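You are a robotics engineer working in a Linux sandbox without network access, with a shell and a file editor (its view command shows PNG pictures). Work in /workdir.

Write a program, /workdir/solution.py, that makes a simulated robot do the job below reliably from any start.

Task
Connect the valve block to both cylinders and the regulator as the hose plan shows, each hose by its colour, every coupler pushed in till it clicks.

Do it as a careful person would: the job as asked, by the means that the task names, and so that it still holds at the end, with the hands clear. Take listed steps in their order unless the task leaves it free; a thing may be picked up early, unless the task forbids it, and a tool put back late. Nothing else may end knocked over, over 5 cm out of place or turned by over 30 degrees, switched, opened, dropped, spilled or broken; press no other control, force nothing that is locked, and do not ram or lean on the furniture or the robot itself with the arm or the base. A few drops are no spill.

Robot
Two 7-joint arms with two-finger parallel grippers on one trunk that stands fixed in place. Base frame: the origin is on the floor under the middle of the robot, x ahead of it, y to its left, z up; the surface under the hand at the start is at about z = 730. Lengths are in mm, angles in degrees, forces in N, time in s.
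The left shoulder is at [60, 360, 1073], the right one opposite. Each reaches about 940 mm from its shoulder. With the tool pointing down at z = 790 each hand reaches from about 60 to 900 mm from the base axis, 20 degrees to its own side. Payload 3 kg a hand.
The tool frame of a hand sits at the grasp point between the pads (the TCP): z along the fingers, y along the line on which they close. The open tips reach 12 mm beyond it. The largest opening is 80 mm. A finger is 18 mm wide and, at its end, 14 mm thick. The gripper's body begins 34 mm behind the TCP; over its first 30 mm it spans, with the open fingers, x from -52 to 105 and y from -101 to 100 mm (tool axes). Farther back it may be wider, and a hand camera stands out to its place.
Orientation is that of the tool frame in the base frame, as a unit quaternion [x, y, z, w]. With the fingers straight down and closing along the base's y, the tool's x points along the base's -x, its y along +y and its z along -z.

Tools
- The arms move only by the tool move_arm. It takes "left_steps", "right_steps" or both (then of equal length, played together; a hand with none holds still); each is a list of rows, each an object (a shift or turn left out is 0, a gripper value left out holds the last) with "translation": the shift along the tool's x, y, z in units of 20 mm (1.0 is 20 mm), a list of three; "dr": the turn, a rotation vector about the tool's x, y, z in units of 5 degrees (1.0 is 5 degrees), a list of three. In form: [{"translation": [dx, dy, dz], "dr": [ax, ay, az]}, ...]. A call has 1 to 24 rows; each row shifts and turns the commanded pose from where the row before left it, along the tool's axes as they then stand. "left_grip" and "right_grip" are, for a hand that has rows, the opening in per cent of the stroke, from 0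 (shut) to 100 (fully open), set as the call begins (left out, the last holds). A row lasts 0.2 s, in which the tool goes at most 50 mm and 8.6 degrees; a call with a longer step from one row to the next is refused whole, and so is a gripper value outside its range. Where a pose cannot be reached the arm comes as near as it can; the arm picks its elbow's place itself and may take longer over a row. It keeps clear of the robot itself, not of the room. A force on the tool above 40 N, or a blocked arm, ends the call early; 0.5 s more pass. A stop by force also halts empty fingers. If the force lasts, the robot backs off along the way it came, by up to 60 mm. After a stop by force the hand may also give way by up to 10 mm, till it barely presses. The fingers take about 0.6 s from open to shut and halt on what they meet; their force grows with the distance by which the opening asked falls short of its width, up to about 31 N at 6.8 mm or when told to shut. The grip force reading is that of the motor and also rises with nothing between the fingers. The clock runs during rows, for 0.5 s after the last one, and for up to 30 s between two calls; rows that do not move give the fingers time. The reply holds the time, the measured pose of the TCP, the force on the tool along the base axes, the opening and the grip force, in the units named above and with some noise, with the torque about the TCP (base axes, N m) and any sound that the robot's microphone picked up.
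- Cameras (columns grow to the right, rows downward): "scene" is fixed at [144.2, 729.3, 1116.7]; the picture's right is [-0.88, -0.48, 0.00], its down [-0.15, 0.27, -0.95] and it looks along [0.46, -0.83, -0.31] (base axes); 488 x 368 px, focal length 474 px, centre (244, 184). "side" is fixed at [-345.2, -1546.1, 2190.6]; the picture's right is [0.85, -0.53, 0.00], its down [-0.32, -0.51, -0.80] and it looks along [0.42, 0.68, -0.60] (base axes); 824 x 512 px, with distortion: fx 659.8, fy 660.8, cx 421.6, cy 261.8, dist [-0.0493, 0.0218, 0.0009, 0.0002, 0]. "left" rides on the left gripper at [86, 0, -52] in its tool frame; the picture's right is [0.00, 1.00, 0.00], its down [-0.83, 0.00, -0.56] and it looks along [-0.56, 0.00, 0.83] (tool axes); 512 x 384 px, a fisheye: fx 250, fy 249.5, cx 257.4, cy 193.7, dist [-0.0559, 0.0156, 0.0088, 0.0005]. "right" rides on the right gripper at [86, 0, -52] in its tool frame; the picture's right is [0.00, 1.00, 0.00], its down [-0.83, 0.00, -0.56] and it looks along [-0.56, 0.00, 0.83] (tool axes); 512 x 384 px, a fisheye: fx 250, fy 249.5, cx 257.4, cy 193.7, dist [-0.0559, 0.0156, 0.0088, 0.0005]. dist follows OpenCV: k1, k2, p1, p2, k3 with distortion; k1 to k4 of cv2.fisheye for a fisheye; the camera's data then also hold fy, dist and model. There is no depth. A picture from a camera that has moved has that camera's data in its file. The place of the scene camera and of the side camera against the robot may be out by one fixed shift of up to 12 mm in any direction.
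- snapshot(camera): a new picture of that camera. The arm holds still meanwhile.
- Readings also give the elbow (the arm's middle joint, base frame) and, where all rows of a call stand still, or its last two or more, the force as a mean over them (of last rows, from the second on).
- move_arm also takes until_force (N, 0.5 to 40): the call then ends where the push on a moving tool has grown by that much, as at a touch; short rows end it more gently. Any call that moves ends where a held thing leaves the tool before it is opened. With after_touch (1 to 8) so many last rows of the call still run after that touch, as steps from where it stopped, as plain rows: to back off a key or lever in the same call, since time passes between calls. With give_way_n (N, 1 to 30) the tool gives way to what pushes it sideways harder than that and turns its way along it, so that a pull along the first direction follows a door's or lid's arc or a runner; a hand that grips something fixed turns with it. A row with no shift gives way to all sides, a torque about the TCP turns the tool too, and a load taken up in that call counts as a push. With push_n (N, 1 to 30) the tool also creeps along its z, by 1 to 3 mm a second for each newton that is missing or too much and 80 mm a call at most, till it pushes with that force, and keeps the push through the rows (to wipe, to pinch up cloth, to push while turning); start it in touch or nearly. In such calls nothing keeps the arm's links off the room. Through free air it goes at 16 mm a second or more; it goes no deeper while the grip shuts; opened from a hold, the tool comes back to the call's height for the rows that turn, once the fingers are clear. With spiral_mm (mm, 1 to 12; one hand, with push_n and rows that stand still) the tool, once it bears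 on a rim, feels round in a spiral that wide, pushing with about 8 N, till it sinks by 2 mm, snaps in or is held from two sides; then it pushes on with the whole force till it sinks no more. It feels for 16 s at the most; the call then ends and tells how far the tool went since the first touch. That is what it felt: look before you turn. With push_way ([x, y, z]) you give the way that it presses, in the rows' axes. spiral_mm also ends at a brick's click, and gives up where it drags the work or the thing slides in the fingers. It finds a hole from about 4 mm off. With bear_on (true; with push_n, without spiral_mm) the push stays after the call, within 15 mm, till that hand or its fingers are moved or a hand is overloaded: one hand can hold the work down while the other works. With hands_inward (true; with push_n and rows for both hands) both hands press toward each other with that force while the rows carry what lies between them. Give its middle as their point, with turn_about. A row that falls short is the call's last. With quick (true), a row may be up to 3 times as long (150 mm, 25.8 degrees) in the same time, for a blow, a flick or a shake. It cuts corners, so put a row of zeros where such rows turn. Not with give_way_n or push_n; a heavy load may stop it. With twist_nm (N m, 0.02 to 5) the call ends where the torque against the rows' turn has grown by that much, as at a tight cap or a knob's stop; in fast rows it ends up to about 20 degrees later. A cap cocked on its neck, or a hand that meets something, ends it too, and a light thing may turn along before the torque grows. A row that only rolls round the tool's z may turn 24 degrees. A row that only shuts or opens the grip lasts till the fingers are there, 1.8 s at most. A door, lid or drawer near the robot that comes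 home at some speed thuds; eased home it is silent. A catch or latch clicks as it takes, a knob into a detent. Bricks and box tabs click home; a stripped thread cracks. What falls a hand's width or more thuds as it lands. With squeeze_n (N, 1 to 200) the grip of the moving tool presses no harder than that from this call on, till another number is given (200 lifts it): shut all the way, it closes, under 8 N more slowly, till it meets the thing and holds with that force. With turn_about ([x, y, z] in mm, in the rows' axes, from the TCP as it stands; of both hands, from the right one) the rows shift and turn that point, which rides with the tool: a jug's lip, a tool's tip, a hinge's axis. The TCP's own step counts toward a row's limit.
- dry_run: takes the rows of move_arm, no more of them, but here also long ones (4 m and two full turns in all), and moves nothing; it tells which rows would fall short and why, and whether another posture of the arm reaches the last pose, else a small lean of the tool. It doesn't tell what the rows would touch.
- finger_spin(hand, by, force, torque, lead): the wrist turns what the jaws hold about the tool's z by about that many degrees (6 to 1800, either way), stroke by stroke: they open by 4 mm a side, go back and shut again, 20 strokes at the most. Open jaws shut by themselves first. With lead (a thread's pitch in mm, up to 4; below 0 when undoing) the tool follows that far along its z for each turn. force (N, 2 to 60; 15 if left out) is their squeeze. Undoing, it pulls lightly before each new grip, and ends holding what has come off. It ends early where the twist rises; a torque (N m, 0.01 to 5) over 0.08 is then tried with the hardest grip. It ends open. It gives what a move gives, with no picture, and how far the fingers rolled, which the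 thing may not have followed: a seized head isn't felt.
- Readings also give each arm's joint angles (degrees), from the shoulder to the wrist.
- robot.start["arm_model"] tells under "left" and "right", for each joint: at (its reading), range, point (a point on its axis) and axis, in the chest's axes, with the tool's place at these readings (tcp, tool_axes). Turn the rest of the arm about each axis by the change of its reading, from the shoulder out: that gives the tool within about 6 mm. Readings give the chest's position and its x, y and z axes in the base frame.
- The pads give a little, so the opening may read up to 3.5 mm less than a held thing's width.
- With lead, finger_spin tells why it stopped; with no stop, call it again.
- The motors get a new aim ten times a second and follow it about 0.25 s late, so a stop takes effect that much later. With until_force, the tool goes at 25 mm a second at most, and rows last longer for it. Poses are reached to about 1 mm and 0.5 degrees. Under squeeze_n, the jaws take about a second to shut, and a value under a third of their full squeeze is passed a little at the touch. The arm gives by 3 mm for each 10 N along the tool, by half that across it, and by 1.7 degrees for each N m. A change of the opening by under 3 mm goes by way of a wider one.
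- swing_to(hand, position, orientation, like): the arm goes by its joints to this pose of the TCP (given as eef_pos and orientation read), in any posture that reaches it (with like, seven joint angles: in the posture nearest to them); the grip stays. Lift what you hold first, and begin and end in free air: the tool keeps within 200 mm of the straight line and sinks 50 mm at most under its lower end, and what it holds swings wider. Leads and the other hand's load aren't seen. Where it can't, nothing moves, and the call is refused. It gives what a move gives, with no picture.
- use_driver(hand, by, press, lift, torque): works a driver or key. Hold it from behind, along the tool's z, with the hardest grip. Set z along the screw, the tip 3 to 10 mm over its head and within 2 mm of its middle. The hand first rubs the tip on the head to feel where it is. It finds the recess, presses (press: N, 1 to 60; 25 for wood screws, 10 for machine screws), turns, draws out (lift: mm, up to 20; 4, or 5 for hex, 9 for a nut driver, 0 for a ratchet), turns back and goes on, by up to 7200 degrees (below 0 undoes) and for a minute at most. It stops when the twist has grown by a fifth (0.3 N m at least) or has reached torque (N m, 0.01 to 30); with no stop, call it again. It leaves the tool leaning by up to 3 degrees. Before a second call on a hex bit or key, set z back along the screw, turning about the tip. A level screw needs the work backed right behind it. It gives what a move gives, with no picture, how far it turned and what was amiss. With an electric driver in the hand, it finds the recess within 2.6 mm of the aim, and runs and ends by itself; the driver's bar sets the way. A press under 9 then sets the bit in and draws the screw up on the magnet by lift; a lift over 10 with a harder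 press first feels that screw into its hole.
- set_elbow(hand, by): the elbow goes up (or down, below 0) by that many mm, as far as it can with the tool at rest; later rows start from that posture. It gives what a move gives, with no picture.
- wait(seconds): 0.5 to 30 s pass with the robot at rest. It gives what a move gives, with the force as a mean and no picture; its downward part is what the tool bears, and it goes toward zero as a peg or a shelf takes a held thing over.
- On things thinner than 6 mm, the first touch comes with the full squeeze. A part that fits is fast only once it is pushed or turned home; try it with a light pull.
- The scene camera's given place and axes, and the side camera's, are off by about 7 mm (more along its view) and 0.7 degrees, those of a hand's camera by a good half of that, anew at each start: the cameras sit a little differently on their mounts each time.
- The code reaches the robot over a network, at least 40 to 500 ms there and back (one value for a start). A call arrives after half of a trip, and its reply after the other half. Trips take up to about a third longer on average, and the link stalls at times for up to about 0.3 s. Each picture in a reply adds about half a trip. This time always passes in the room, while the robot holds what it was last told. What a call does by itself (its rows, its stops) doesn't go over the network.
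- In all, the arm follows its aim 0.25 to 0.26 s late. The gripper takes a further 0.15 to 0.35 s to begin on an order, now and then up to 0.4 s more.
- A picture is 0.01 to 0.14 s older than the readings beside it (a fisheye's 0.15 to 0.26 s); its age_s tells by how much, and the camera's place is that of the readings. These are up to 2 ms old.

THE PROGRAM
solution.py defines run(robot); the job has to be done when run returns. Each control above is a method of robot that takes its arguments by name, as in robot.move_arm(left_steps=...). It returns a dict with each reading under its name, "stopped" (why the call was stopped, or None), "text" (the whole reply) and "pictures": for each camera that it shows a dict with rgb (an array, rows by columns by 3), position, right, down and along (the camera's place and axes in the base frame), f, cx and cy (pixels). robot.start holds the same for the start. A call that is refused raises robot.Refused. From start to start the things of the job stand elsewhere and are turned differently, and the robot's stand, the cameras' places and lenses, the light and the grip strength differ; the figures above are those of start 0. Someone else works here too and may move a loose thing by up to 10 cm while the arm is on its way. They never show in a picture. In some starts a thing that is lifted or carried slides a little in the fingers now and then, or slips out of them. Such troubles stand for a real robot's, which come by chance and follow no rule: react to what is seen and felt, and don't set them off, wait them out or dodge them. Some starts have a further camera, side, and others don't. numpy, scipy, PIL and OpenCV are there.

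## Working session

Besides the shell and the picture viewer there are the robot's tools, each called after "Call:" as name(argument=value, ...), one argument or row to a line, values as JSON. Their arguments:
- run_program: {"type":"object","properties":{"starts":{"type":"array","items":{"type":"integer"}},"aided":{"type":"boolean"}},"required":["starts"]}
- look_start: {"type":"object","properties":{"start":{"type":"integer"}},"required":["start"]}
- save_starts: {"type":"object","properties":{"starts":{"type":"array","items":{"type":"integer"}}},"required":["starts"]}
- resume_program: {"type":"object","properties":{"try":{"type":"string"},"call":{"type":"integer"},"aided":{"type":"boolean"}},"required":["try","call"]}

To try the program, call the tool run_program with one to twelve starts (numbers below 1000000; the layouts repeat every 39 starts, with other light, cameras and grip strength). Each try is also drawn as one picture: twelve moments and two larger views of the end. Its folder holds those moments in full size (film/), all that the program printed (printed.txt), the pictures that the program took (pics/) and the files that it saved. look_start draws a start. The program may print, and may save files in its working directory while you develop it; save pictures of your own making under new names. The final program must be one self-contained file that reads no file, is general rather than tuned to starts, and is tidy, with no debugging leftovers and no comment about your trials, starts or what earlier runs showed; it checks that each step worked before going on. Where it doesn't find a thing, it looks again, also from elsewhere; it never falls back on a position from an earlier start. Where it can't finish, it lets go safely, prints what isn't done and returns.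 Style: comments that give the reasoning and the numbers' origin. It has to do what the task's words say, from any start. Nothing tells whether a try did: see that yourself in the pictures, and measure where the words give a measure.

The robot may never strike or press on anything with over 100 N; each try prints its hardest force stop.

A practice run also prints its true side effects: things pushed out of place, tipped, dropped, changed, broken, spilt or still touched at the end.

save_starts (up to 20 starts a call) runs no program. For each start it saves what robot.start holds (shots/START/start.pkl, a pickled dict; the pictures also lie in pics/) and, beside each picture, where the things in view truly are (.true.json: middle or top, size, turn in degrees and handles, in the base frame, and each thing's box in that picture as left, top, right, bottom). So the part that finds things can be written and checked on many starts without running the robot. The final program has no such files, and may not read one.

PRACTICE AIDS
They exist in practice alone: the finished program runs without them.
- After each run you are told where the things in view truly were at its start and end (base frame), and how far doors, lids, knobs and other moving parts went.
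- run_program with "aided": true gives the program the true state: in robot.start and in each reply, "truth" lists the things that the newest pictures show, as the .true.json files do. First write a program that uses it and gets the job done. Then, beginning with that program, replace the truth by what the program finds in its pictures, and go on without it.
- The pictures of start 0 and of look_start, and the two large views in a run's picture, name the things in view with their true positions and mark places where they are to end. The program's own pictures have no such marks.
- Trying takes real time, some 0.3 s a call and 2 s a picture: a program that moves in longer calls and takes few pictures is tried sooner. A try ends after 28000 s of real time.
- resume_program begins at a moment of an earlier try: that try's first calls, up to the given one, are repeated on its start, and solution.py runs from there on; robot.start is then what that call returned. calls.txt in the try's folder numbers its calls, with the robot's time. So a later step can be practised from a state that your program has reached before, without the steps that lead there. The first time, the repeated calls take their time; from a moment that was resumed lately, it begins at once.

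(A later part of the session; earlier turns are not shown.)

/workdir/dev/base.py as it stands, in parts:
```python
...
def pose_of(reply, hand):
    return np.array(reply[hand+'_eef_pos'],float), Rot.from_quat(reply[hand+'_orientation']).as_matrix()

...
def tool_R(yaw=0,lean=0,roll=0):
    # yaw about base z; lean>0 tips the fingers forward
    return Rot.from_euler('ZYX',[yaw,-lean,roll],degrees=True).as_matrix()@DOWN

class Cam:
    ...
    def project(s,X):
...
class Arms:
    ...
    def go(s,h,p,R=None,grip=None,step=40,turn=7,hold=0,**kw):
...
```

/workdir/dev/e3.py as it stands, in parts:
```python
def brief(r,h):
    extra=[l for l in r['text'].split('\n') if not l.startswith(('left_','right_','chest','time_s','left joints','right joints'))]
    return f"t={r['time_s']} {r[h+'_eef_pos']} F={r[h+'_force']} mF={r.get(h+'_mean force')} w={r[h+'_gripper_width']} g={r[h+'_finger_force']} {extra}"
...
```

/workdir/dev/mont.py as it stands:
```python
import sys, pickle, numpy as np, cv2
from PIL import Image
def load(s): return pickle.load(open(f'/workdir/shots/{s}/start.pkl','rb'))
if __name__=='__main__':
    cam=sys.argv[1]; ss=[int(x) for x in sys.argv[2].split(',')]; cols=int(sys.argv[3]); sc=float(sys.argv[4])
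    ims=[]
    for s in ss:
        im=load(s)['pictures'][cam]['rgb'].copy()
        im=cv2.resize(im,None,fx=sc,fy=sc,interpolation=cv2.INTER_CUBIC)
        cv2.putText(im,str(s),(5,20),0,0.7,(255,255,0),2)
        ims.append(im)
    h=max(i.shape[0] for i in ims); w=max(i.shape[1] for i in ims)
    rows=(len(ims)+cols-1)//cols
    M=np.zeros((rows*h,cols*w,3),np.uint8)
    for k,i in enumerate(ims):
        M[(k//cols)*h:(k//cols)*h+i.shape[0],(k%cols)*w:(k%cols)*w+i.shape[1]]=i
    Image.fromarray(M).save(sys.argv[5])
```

View /workdir/view/a.png

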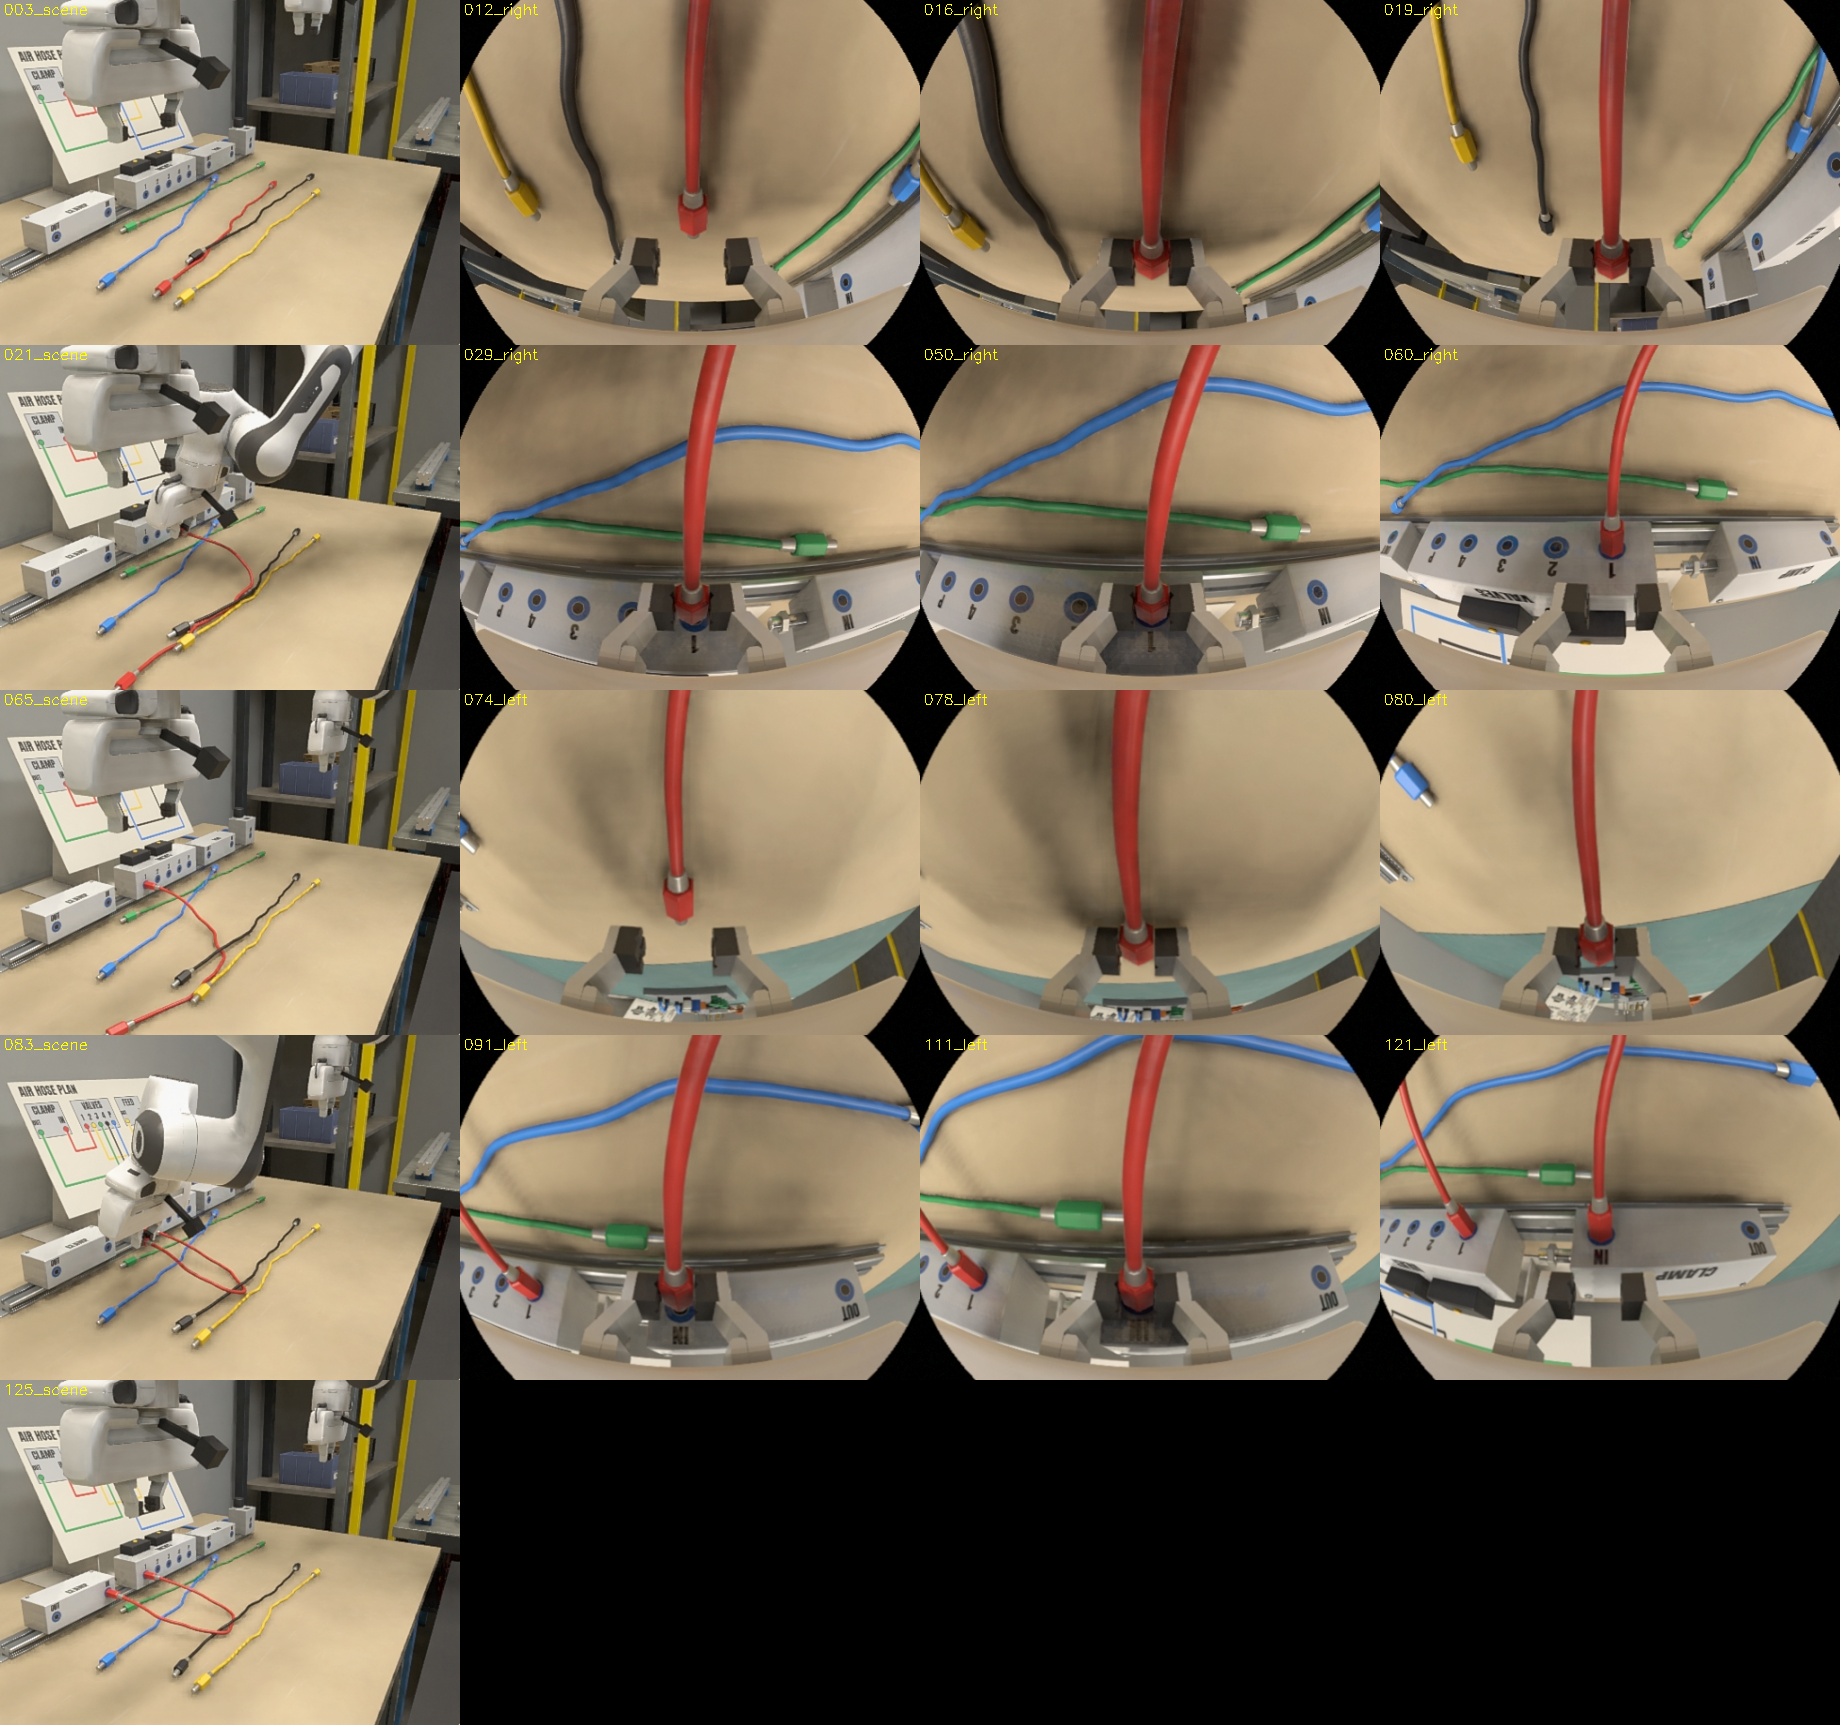

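```bash
cd /workdir; sed -n '/^def brief/,/^def truth/p' dev/e3.py | head -n -1 > dev/e4.py; cat >> dev/e4.py <<'E'
def run(robot):
    A=Arms(robot); log=[]
    PARK={'left':[560,220,1070],'right':[560,-260,1070]}
    def over(h):
        A.go(h,A.cmd[h][0]*[1,1,0]+[0,0,max(860,A.cmd[h][0][2])])
        A.go(h,PARK[h],tool_R(0,-20),grip=100,hold=1); log.append(robot.snapshot(camera=h))
    over('left'); over('right')
    def rake(h,x,y,D):
        R=tool_R(0,20)
        A.go(h,[x-20,y,860],R,grip=0); A.go(h,[x,y,775],R,hold=1)
        r=A.go(h,[x,y,746.5],R,step=5,until_force=6); print('down',brief(r,h))
        r=A.go(h,[x-D,y,746.5],R,step=12,hold=2); print('drag',brief(r,h))
        A.go(h,[x-D+8,y,746.5],R); over(h)
    def pinch(h,x,y,yaw,v,lift,dyaw=0):
        R=tool_R(yaw,0)
        A.go(h,[x,y,860],R,grip=30); A.go(h,[x,y,770],R,hold=1)
        r=A.go(h,[x,y,743.5],R,step=5,until_force=6); print('down',brief(r,h))
        r=A.go(h,A.cmd[h][0],R,grip=0,hold=4); print('shut',brief(r,h)); robot.snapshot(camera=h)
        A.go(h,[x,y,744+lift],R,step=15); R=tool_R(yaw+dyaw,0)
        r=A.go(h,[x+v[0],y+v[1],744+lift],R,step=15,hold=2); print('moved',brief(r,h)); robot.snapshot(camera='scene')
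        A.go(h,[x+v[0],y+v[1],745],R,step=15); A.go(h,A.cmd[h][0],R,grip=30,hold=3); over(h)
    rake('right',672,-320,130)
    rake('left',696,60,130)
    pinch('right',447,0,-90,[-120,0],30)
    pinch('right',493,-290,-90,[-100,-30],30)
    pickle.dump(log,open('log.pkl','wb'))
E
cat dev/base.py dev/e4.py > solution.py
```

```text
(no output)
```

Call:
run_program(
  starts=[0],
  aided=true,
)

```text
start 0: the program ran to its end; ended at 81 s after 48 calls; force stops 0; side effects: none; picture: runs/007_start0/film.png
truly, at the start (base frame, mm): red air hose middle [526.0, 22.0, 734.0]; red coupler middle [502.0, 278.0, 737.0], turned 5.0 degrees; red coupler middle [550.0, -234.0, 737.0], turned -175.0 degrees; yellow air hose middle [449.0, 23.0, 734.0]; yellow coupler middle [460.0, 280.0, 737.0], turned -2.0 degrees; yellow coupler middle [438.0, -235.0, 737.0], turned 178.0 degrees; green air hose middle [668.0, -117.0, 734.0]; green coupler middle [688.0, 140.0, 737.0], turned -4.0 degrees; green coupler middle [650.0, -374.0, 737.0], turned 178.0 degrees; black air hose middle [501.0, -86.0, 734.0]; black coupler middle [514.0, 171.0, 738.0], turned -5.0 degrees; black coupler middle [491.0, -343.0, 737.0], turned 177.0 degrees; blue air hose middle [631.0, 51.0, 735.0]; blue coupler middle [588.0, 304.0, 737.0], turned 9.0 degrees; blue coupler middle [697.0, -198.0, 738.0], turned -160.0 degrees; hose plan middle [904.0, -59.0, 898.0], turned -93.0 degrees
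truly, at the end (base frame, mm): red air hose middle [526.0, 22.0, 734.0]; red coupler middle [502.0, 278.0, 737.0], turned 5.0 degrees; red coupler middle [550.0, -234.0, 737.0], turned -175.0 degrees; yellow air hose middle [353.0, 19.0, 734.0]; yellow coupler middle [444.0, 250.0, 737.0], turned -32.0 degrees; yellow coupler middle [372.0, -226.0, 737.0], turned -156.0 degrees; green air hose middle [639.0, -112.0, 734.0]; green coupler middle [687.0, 136.0, 737.0], turned -1.0 degrees; green coupler middle [516.0, -331.0, 737.0], turned 142.0 degrees; black air hose middle [501.0, -86.0, 734.0]; black coupler middle [514.0, 171.0, 738.0], turned -5.0 degrees; black coupler middle [491.0, -343.0, 737.0], turned 177.0 degrees; blue air hose middle [627.0, 50.0, 735.0]; blue coupler middle [588.0, 304.0, 737.0], turned 9.0 degrees; blue coupler middle [681.0, -202.0, 738.0], turned -162.0 degrees
down t=11.8 [671.9, -320.1, 746.2] F=[1.1, -0.2, 0.6] mF=None w=0.0 g=21.7 []
drag t=15.1 [543.7, -319.7, 745.8] F=[0.2, 0.6, 0.3] mF=[-0.38, -0.03, -0.14] w=0.0 g=22.6 []
down t=27.2 [696.7, 59.4, 759.4] F=[-0.5, 0.9, 0.5] mF=None w=0.3 g=21.2 ["stopped in row 6 (left hand): the force on the tool changed by as much as was asked; the commanded pose now lies on the row's line, as far along as the tool got"]
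drag t=30.6 [565.3, 59.8, 746.9] F=[-0.7, 0.1, -0.2] mF=[0.02, -0.05, 0.25] w=0.3 g=21.9 []
down t=43.3 [446.6, -1.3, 746.4] F=[0.2, -0.2, 0.6] mF=None w=23.4 g=0.0 ["stopped in row 6 (right hand): the force on the tool changed by as much as was asked; the commanded pose now lies on the row's line, as far along as the tool got"]
shut t=45.0 [446.7, -1.3, 746.5] F=[-0.6, -0.2, 0.7] mF=[-0.19, -0.33, 0.27] w=4.8 g=31.1 []
moved t=49.4 [327.1, -0.0, 772.9] F=[-0.6, 0.6, -0.8] mF=[-0.42, 0.01, -0.27] w=4.8 g=31.0 []
down t=65.5 [493.7, -292.8, 770.1] F=[-0.5, -0.6, 0.5] mF=None w=23.6 g=0.1 ['right hand out of reach, approached as far as the arm can: row 4 (row 4: joint 1, 7 at its end (1 is at the shoulder); short by 6.0 mm and 1.0 degrees)']
shut t=67.7 [493.7, -292.7, 770.2] F=[0.4, -0.4, -0.1] mF=[0.0, -0.02, 0.13] w=0.0 g=23.9 []
moved t=72.0 [393.7, -323.7, 800.5] F=[0.3, 0.7, -0.6] mF=[-0.33, 0.16, 0.05] w=0.0 g=24.4 []
```

```bash
cd /workdir; cat > dev/t3.py <<'E'
import sys,glob; sys.path.insert(0,'/workdir/dev')
from base import *
from PIL import Image
log=pickle.load(open(glob.glob(f'/workdir/runs/{sys.argv[1]}*')[0]+'/log.pkl','rb'))
Y,X=np.meshgrid(np.arange(560,-680,-2.),np.arange(800,200,-2.))
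ims=[]
for r in log:
    p=list(r['pictures'].values())[0]; c=Cam(p); uv=c.project(np.stack([X,Y,0*X+734],-1)).astype(np.float32)
    ims.append(cv2.remap(p['rgb'],uv[...,0],uv[...,1],cv2.INTER_LINEAR))
if len(ims)%2: ims.append(0*ims[0])
Image.fromarray(np.vstack([np.hstack(ims[i:i+2]) for i in range(0,len(ims),2)])).save('/workdir/view/a.png')
E
python3 dev/t3.py 007
```

```text
(no output)
```

View /workdir/view/a.png

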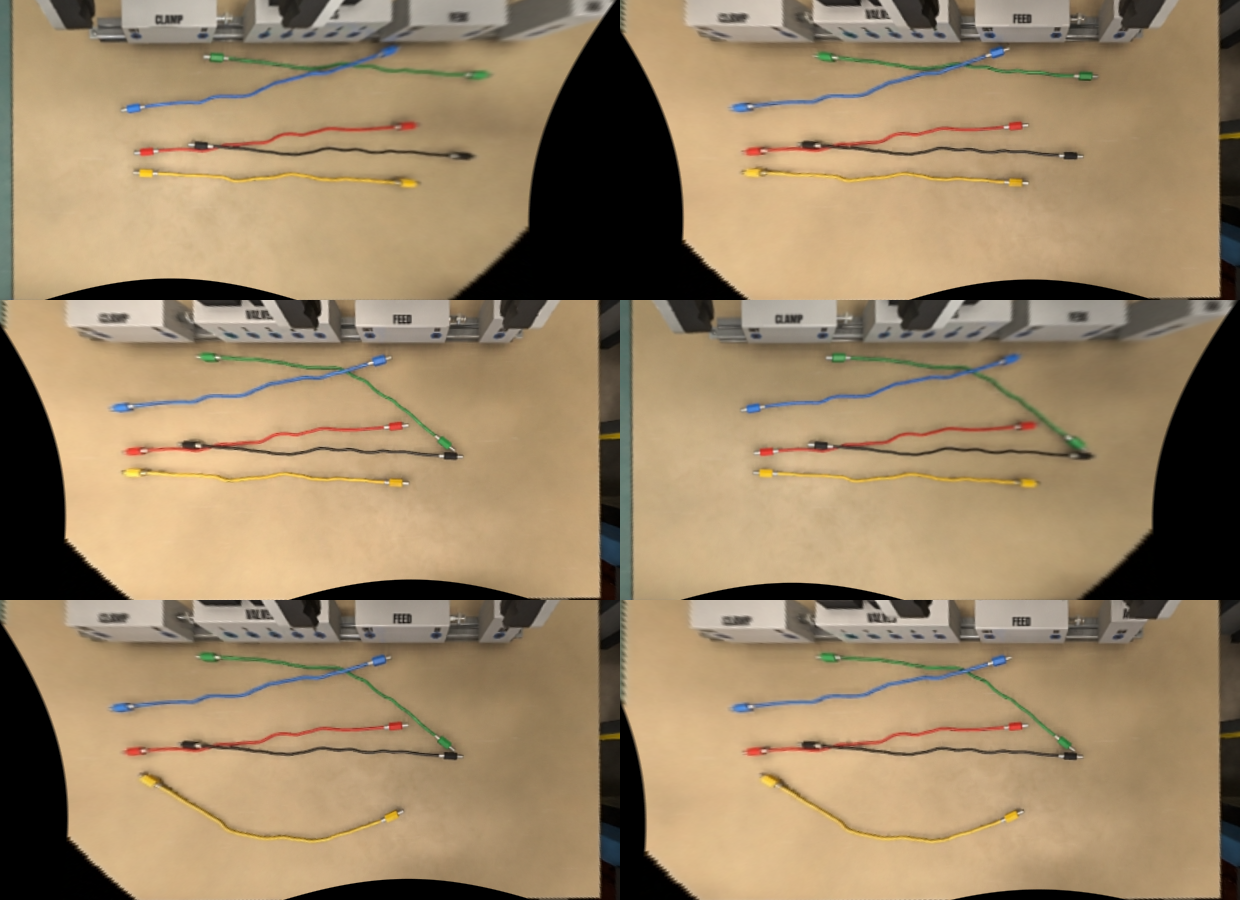

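```bash
cd /workdir; ls runs/007_start0/film runs/007_start0/pics | tr '\n' ' '; python3 - <<'E'
from PIL import Image
import glob,numpy as np
fs=sorted(glob.glob('/workdir/runs/007_start0/film/*'))
fs2=sorted(glob.glob('/workdir/runs/007_start0/pics/*scene.png'))[1:]
ims=[np.array(Image.open(f).convert('RGB').resize((488,368))) for f in [fs[6],fs[9],fs[10]]+fs2+[sorted(glob.glob('/workdir/runs/007_start0/pics/*right.png'))[3]]]
Image.fromarray(np.vstack([np.hstack(ims[:3]),np.hstack(ims[3:6])])).save('/workdir/view/a.png')
E
```

```text
runs/007_start0/film: 00_0s.png 01_6s.png 02_18s.png 03_23s.png 04_31s.png 05_40s.png 06_50s.png 07_55s.png 08_63s.png 09_68s.png 10_81s.png 11_81s.png  runs/007_start0/pics: 000_left.json 000_left.png 000_right.json 000_right.png 000_scene.json 000_scene.png 000_side.json 000_side.png 003_left.json 003_left.png 007_right.json 007_right.png 017_right.json 017_right.png 027_left.json 027_left.png 034_right.json 034_right.png 037_scene.json 037_scene.png 043_right.json 043_right.png 049_right.json 049_right.png 053_scene.json 053_scene.png 059_right.json 059_right.png 
```

View /workdir/view/a.png

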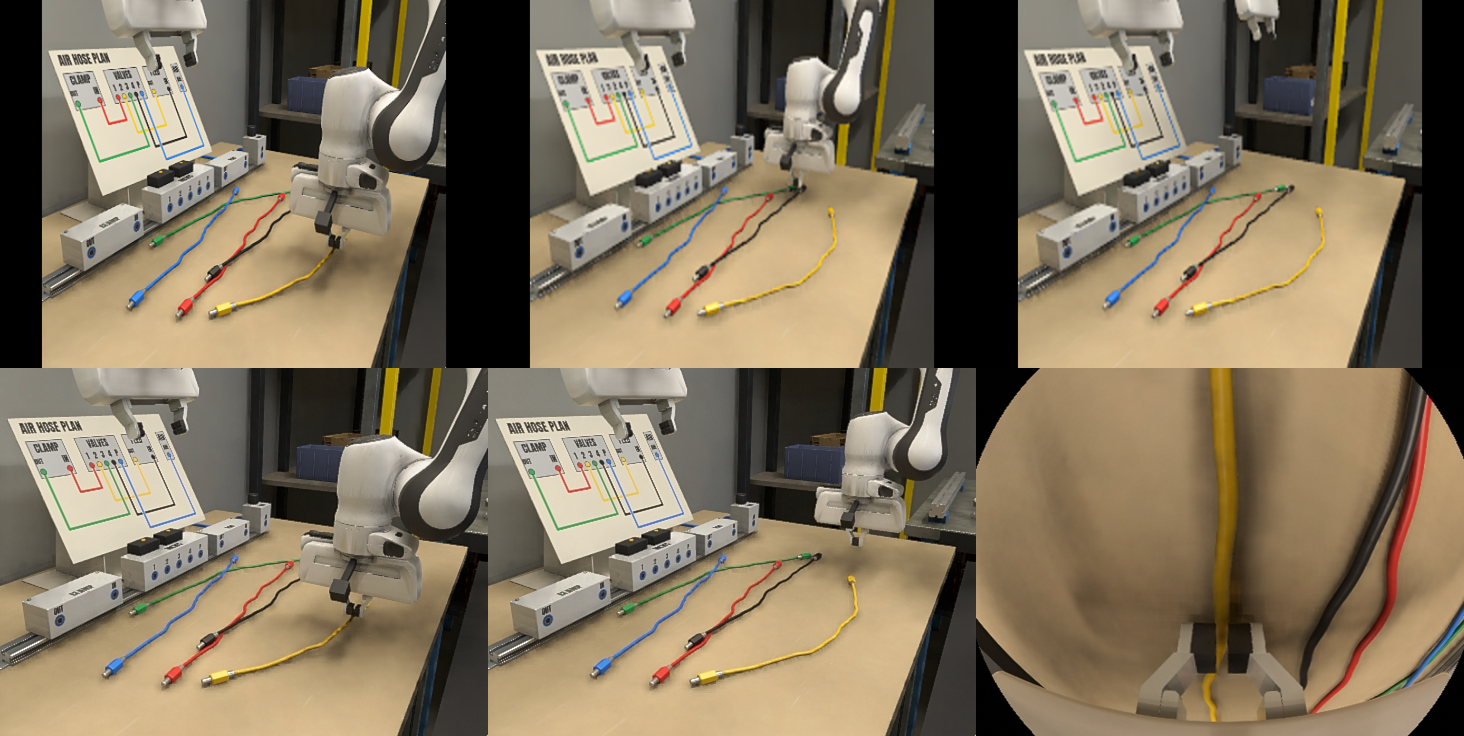

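```bash
cd /workdir; cat > dev/t4.py <<'E'
import sys,time; sys.path.insert(0,'/workdir/dev')
from base import *
from scipy import ndimage as ndi
PORT=np.array([310,190,80,40,0,-40,-80,-170,-290,-405.])
def sample(im,uv):
    return cv2.remap(im,uv[...,0].astype(np.float32),uv[...,1].astype(np.float32),cv2.INTER_LINEAR,borderMode=cv2.BORDER_REPLICATE)
def find(pics):
    xs=np.arange(560,860,2.); ys=np.arange(-800,700,2.)
    X,Y=np.meshgrid(xs,ys,indexing='ij'); tot=np.zeros(X.shape,np.float32)
    for p in pics:
        c=Cam(p); f=p['rgb'].astype(np.float32)+8; b=np.log(f[...,2]/f[...,0])
        P=np.stack([X,Y,0*X+775],-1); uv=c.project(P); du=c.project(P+[0,1,0])-uv; dv=c.project(P+[0,0,1])-uv
        a=np.arange(8)*np.pi/4
        ring=np.array([sample(b,uv+7*(np.cos(t)*du+np.sin(t)*dv)) for t in a]); out=np.array([sample(b,uv+15*(np.cos(t)*du+np.sin(t)*dv)) for t in a])
        r=np.clip(ring.mean(0)-out.max(0),0,0.25)*(np.ptp(out,axis=0)<0.4)
        tot=np.maximum(tot,r)
    tot=ndi.maximum_filter(tot,3); best=(0,)
    for yaw in np.radians(np.arange(-15,15.1,0.4)):
        s=sum(np.roll(tot,(-round(-t*np.sin(yaw)/2),-round(t*np.cos(yaw)/2)),(0,1)) for t in PORT)
        s=ndi.uniform_filter(s,3)
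        i=np.unravel_index(s.argmax(),s.shape)
        if s[i]>best[0]: best=(s[i],xs[i[0]],ys[i[1]],np.degrees(yaw))
    return best
offs=[];rigs={}
for s in range(39):
    d=pickle.load(open(f'/workdir/shots/{s}/start.pkl','rb'))
    for h in('left','right'):
        p,R=pose_of(d,h); offs.append((Cam(d['pictures'][h]).p-p)@R)
    t=time.time(); b=find([d['pictures'][h] for h in ('left','right')]); rigs[s]=b
    th={}
    for c in d['pictures']:
        for x in json.load(open(f'/workdir/shots/{s}/pics/000_{c}.true.json'))['things']:
            if 'coupler' in x['name']: th[tuple(x['centre'])]=x
    a=np.radians(b[3]); o=[]
    for col in 'green blue red black yellow'.split():
        q=[]
        for x in sorted([x for x in th.values() if x['name'].startswith(col)],key=lambda x:-x['centre'][1]):
            v=np.array(x['centre'][:2])-b[1:3]; q.append(f"{-(v[0]*np.cos(a)+v[1]*np.sin(a)):3.0f}"+('*' if abs(x['tilt']-90)>5 or x['centre'][2]>739 else ' '))
        o.append(col[:3]+':'+''.join(q))
    print(s,np.round(b,1),' '.join(o))
print(np.mean(offs,0),np.std(offs,0)); pickle.dump(rigs,open('/workdir/dev/rigs.pkl','wb'))
E
python3 dev/t4.py
```

```text
0 [ 2.00e+00  7.06e+02 -1.60e+01  2.00e-01] gre: 17  57  blu:117  10  red:203 157  bla:191 216  yel:245 269 
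1 [  2. 706.  28.  -1.] gre: 70  50  blu:136  95  red:160 177  bla:172 102  yel:194 213 
2 [ 2.2e+00  7.1e+02 -2.0e+01 -2.0e-01] gre: 45  21  blu: 33 113  red:196 273  bla:222 157  yel:290 223 
3 [ 1.6e+00  7.1e+02 -2.0e+01 -6.0e-01] gre: 61 201* blu:135  75  red:155 152  bla:209 184  yel:243 201 
4 [ 2.20e+00  7.14e+02 -2.00e+01 -2.00e-01] gre: 53  62  blu:126  95  red:210 144  bla:285 171  yel:200 240 
5 [ 2.40e+00  7.06e+02  7.60e+01 -2.00e-01] gre: 74  49  blu: 98 120  red:160 141  bla:198 201  yel:272 168 
6 [ 2.10e+00  7.04e+02 -2.40e+01  2.00e-01] gre: 30  25  blu:100  65  red:205 193  bla:155 145  yel:292 223 
7 [ 2.10e+00  7.12e+02 -1.22e+02  2.00e-01] gre: 25  27  blu: 57  41  red:182 145  bla:237*193  yel:227 283 
8 [ 2.50e+00  7.10e+02 -1.14e+02  2.00e-01] gre:125  60  blu: 15  21  red:155 170  bla:201 118  yel:170 256 
9 [ 2.30e+00  7.08e+02 -7.40e+01  2.00e-01] gre: 33  12  blu:102  47  red:149 147  bla:151 133  yel:263 250 
10 [ 1.80e+00  7.08e+02 -2.40e+01  6.00e-01] gre: 90  46  blu: 63* 22* red:132  14* bla: 13 166  yel:271 204 
11 [  2.3 710.  -26.   -1. ] gre: 28  80  blu:105  34  red:157 138  bla:191 245  yel:233 303 
12 [ 2.30e+00  7.12e+02 -1.24e+02 -2.00e-01] gre:  5  45  blu: 52 141  red:137  11  bla:217 202  yel:298 198 
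13 [2.30e+00 7.06e+02 7.80e+01 2.00e-01] gre: 25  17  blu:127  63  red: 38 141  bla:184 255  yel:268 198 
14 [ 2.3e+00  7.1e+02  8.6e+01 -2.0e-01] gre: 68  21  blu:129 117  red:187 132  bla:130*161  yel:235 246 
15 [ 2.3e+00  7.1e+02 -7.0e+01  2.0e-01] gre: 13  33  blu: 61 166  red: 79 325  bla:183 120  yel:146 254 
16 [ 1.90e+00  7.06e+02 -2.60e+01  2.00e-01] gre: 47 121  blu:120  31  red: 93  30  bla:183 164  yel:277 163 
17 [ 2.40e+00  7.12e+02 -2.20e+01 -2.00e-01] gre: 34  25  blu:108 118  red:153 151  bla: 50  93  yel:265 266 
18 [ 2.40e+00  7.08e+02 -2.20e+01 -2.00e-01] gre: 39  69  blu: 21  34  red: 78 199  bla:199 120  yel:234 279 
19 [ 2.20e+00  7.06e+02 -2.40e+01 -6.00e-01] gre: 28  18  blu:172  38  red: 84 140  bla:196 243  yel:282 253 
20 [ 1.80e+00  7.08e+02 -7.40e+01 -2.00e-01] gre:164  63  blu: 82 127  red: 41  49  bla:243 175  yel:270 170 
21 [ 2.00e+00  7.14e+02 -7.20e+01  6.00e-01] gre: 88  74  blu: 10  45  red: 45  21  bla:194 155  yel:245 278 
22 [ 2.00e+00  7.12e+02 -2.00e+01  2.00e-01] gre: 23  24  blu: 83 161  red:153  47  bla:234 203  yel:178 294 
23 [ 2.40e+00  7.04e+02 -2.60e+01 -2.00e-01] gre: 45  12  blu: 28  76  red: 88  90  bla:280 151  yel:217 238 
24 [ 2.4e+00  7.1e+02 -2.0e+01 -6.0e-01] gre: 70  26  blu:117  35  red:153 147  bla:203 220  yel:228 239 
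25 [ 2.40e+00  7.06e+02 -2.00e+01  2.00e-01] gre: 33  29  blu:128  50  red:144 119  bla:172 288  yel:265 228 
26 [ 1.90e+00  7.06e+02 -2.20e+01 -2.00e-01] gre: 34  99  blu: 55 115  red:149  17  bla:196 193  yel:240 265 
27 [ 2.20e+00  7.04e+02 -1.22e+02  6.00e-01] gre:126  13  blu:175 100  red: 35  56  bla:184 154  yel:252 226 
28 [ 2.40e+00  7.12e+02 -2.00e+01 -6.00e-01] gre: 33  74  blu:  3  47  red:217  42* bla:154 150  yel:228 287 
29 [ 1.9e+00  7.1e+02 -2.4e+01 -2.0e-01] gre: 79  44  blu: 18  62  red:169  15  bla:189 124  yel:248 168 
30 [ 2.00e+00  7.16e+02 -1.80e+01 -2.00e-01] gre: 37 109  blu: 43 136  red: 38 154  bla:287 181  yel:176 263 
31 [ 2.50e+00  7.60e+02 -1.16e+02 -2.00e-01] gre: 86  12* blu: 21  33  red:158 166  bla: 44 149  yel:292 260 
32 [ 2.30e+00  7.08e+02 -2.00e+01  2.00e-01] gre: 15  65  blu:105  96  red:144 135  bla:173 193  yel:240 274 
33 [ 2.50e+00  7.12e+02 -2.20e+01 -2.00e-01] gre: 12* 83  blu: 41* 12  red: 93   9  bla:198 251  yel:286 171 
34 [ 2.1e+00  7.1e+02 -2.0e+01 -2.0e-01] gre:102  34  blu:107  70  red: 15  17  bla:201 185  yel:244 128 
35 [ 2.40e+00  7.08e+02 -1.22e+02 -6.00e-01] gre: 35  45  blu:119 142  red:103  13  bla:200 186  yel:267 225 
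36 [ 2.00e+00  7.06e+02 -2.60e+01 -6.00e-01] gre: 99   6  blu: 20 108  red:198 149  bla:162 153  yel:255 274 
37 [ 2.30e+00  7.58e+02 -1.18e+02 -2.00e-01] gre: 70 112  blu:130  23  red: 12  35  bla:253 183  yel:304 234 
38 [ 2.50e+00  7.08e+02 -1.18e+02 -6.00e-01] gre: 64  22  blu:131  57  red:218 143  bla:273 199  yel:193 294 
[ 8.64538462e+01 -1.15384615e-02 -5.18153846e+01] [0.8233285  0.77872031 0.366577  ]
```

```bash
cd /workdir; cat > dev/t5.py <<'E'
import sys,glob; sys.path.insert(0,'/workdir/dev')
from base import *
from PIL import Image
rigs=pickle.load(open('/workdir/dev/rigs.pkl','rb'))
ims=[]
for s in (8,34,19,37,28,33,13,10):
    d=pickle.load(open(f'/workdir/shots/{s}/start.pkl','rb')); b=rigs[s]
    Y,X=np.meshgrid(b[2]+np.arange(380,-480,-.6),b[1]+2+np.arange(20,-70,-.6)); o=[]
    for h in ('left','right'):
        p=d['pictures'][h]; uv=Cam(p).project(np.stack([X,Y,0*X+734],-1)).astype(np.float32)
        o.append(cv2.remap(p['rgb'],uv[...,0],uv[...,1],cv2.INTER_CUBIC))
    im=np.hstack([o[0][:,:680],o[1][:,680:]]); im=((im/255)**0.8*255).astype(np.uint8)
    for dd in (0,20): im[int((20+dd)/.6),::6]=255
    cv2.putText(im,str(s),(3,20),0,0.7,(255,255,0),2); ims.append(im)
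Image.fromarray(np.vstack(ims)).save('/workdir/view/a.png')
im=Image.open('/workdir/shots/20/pics/000_scene.png').crop((360,220,488,368)).resize((640,740),Image.BICUBIC)
im2=Image.open('/workdir/shots/15/pics/000_scene.png').crop((20,220,148,368)).resize((640,740),Image.BICUBIC)
Image.fromarray(np.hstack([np.array(im),np.array(im2)])).save('/workdir/view/b.png')
E
python3 dev/t5.py
```

```text
(no output)
```

View /workdir/view/a.png

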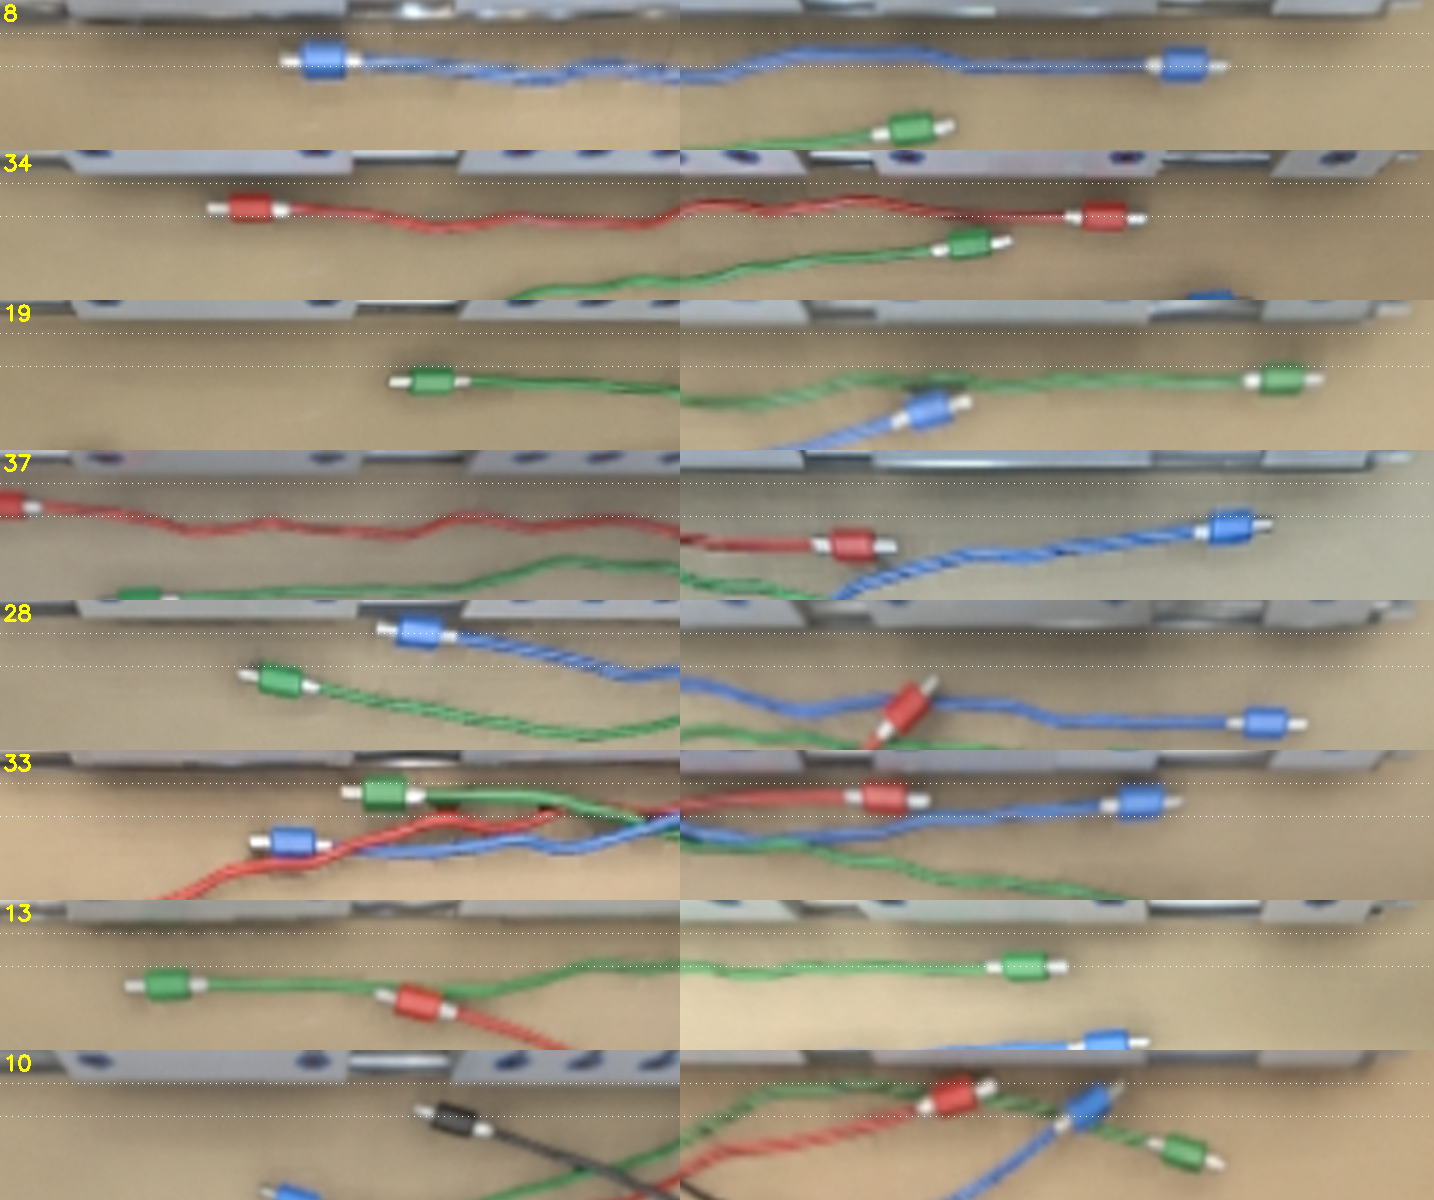

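View /workdir/view/b.png

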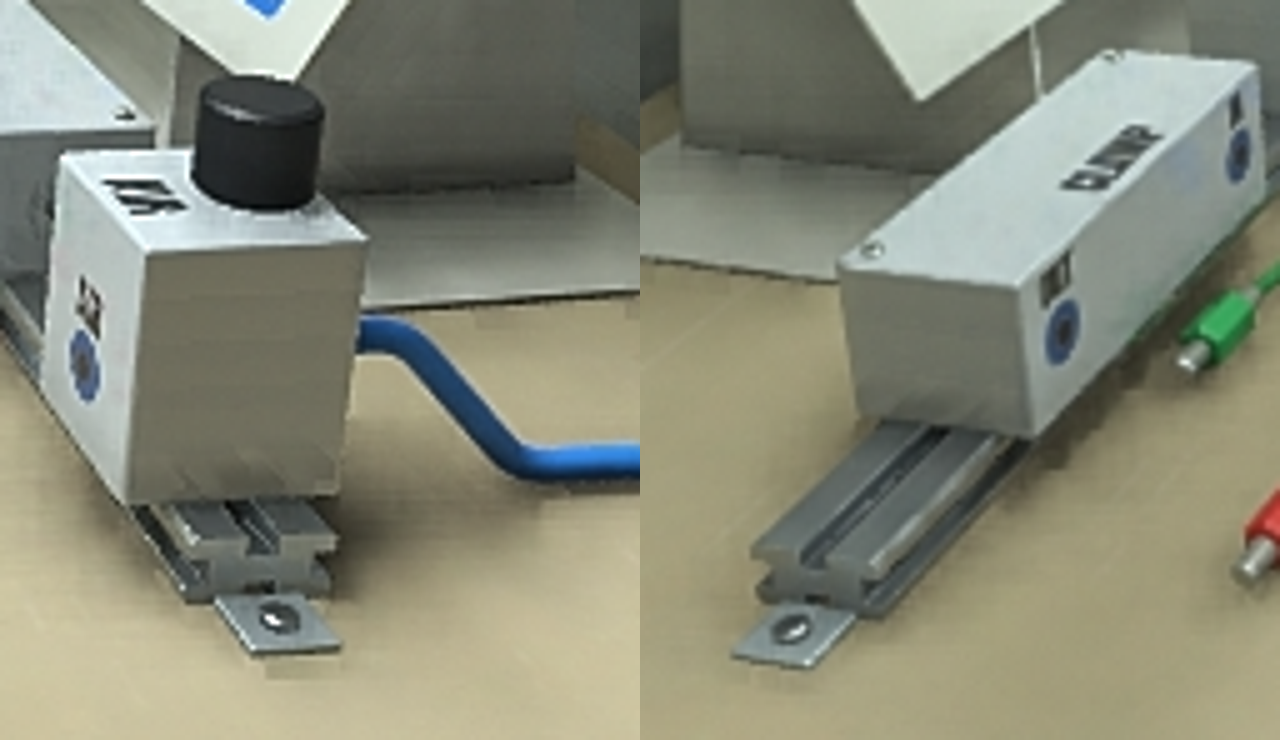

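```bash
cd /workdir; cat > dev/t6.py <<'E'
import sys,glob; sys.path.insert(0,'/workdir/dev')
from base import *
from PIL import Image
np.set_printoptions(suppress=True,precision=2,linewidth=150)
rigs=pickle.load(open('/workdir/dev/rigs.pkl','rb'))
S={}; T=[]
for s in range(39):
    d=pickle.load(open(f'/workdir/shots/{s}/start.pkl','rb')); b=rigs[s]
    for h in ('left','right'):
        p=d['pictures'][h]; c=Cam(p); im=p['rgb'].astype(np.float32)
        Y,X=np.meshgrid(b[2]+np.arange(380,-480,-5.),b[1]+np.arange(-30,-300,-5.)); uv=c.project(np.stack([X,Y,0*X+730],-1)).reshape(-1,2)
        uv=uv[(np.hypot(*(uv-[256,192]).T)<230)&(uv[:,1]>0)&(uv[:,1]<250)].astype(int); t=np.median(im[uv[:,1],uv[:,0]],0); T.append(t)
        for x in json.load(open(f'/workdir/shots/{s}/pics/000_{h}.true.json'))['things']:
            if 'coupler' in x['name'] and np.linalg.norm(x['centre']-c.p)<480:
                u=np.round(c.project(x['centre'])).astype(int)
                if 2<u[1]<250: S.setdefault(x['name'],[]).append(np.median(im[u[1]-1:u[1]+2,u[0]-1:u[0]+2].reshape(-1,3),0)/t)
T=np.array(T); print('table',np.percentile(T,[0,50,100],axis=0),np.percentile(T/T[:,1:2],[0,50,100],axis=0))
for k,v in S.items():
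    v=np.array(v); print(k,len(v)); q=np.c_[v,v/v.sum(1,keepdims=True),v.mean(1)]; print(np.percentile(q,[2,15,50,85,98],axis=0))
E
python3 dev/t6.py; python3 dev/mont.py right 2,5,9,12,14,20,26,27,31,34,36,38 4 0.8 view/a.png
```

```text
table [[136.  122.   93. ]
 [166.  146.5 114.5]
 [224.  199.  158. ]] [[1.01 1.   0.7 ]
 [1.12 1.   0.79]
 [1.28 1.   0.88]]
red coupler 62
[[0.86 0.3  0.33 0.47 0.18 0.19 0.54]
 [1.01 0.36 0.36 0.5  0.19 0.21 0.58]
 [1.18 0.47 0.53 0.54 0.22 0.24 0.72]
 [1.3  0.55 0.66 0.6  0.23 0.27 0.82]
 [1.39 0.66 0.8  0.63 0.25 0.28 0.96]]
green coupler 53
[[0.24 0.68 0.49 0.16 0.39 0.33 0.49]
 [0.34 0.81 0.61 0.18 0.43 0.34 0.6 ]
 [0.44 1.03 0.79 0.2  0.45 0.35 0.75]
 [0.53 1.12 0.93 0.22 0.48 0.36 0.87]
 [0.62 1.21 1.02 0.25 0.49 0.37 0.94]]
black coupler 64
[[0.22 0.23 0.26 0.26 0.31 0.34 0.23]
 [0.25 0.26 0.3  0.27 0.31 0.37 0.27]
 [0.35 0.38 0.48 0.29 0.32 0.39 0.4 ]
 [0.46 0.53 0.67 0.31 0.32 0.41 0.55]
 [0.65 0.69 0.84 0.33 0.33 0.43 0.72]]
blue coupler 58
[[0.26 0.6  1.15 0.11 0.27 0.53 0.68]
 [0.31 0.69 1.46 0.12 0.27 0.55 0.83]
 [0.43 0.82 1.73 0.14 0.28 0.58 1.  ]
 [0.55 0.98 2.07 0.17 0.28 0.61 1.18]
 [0.63 1.07 2.2  0.19 0.29 0.62 1.26]]
yellow coupler 65
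[[1.01 0.93 0.14 0.38 0.37 0.06 0.77]
 [1.15 1.05 0.24 0.41 0.39 0.09 0.83]
 [1.28 1.21 0.38 0.45 0.41 0.14 0.96]
 [1.45 1.39 0.67 0.48 0.44 0.2  1.17]
 [1.58 1.56 0.98 0.5  0.45 0.24 1.37]]
```

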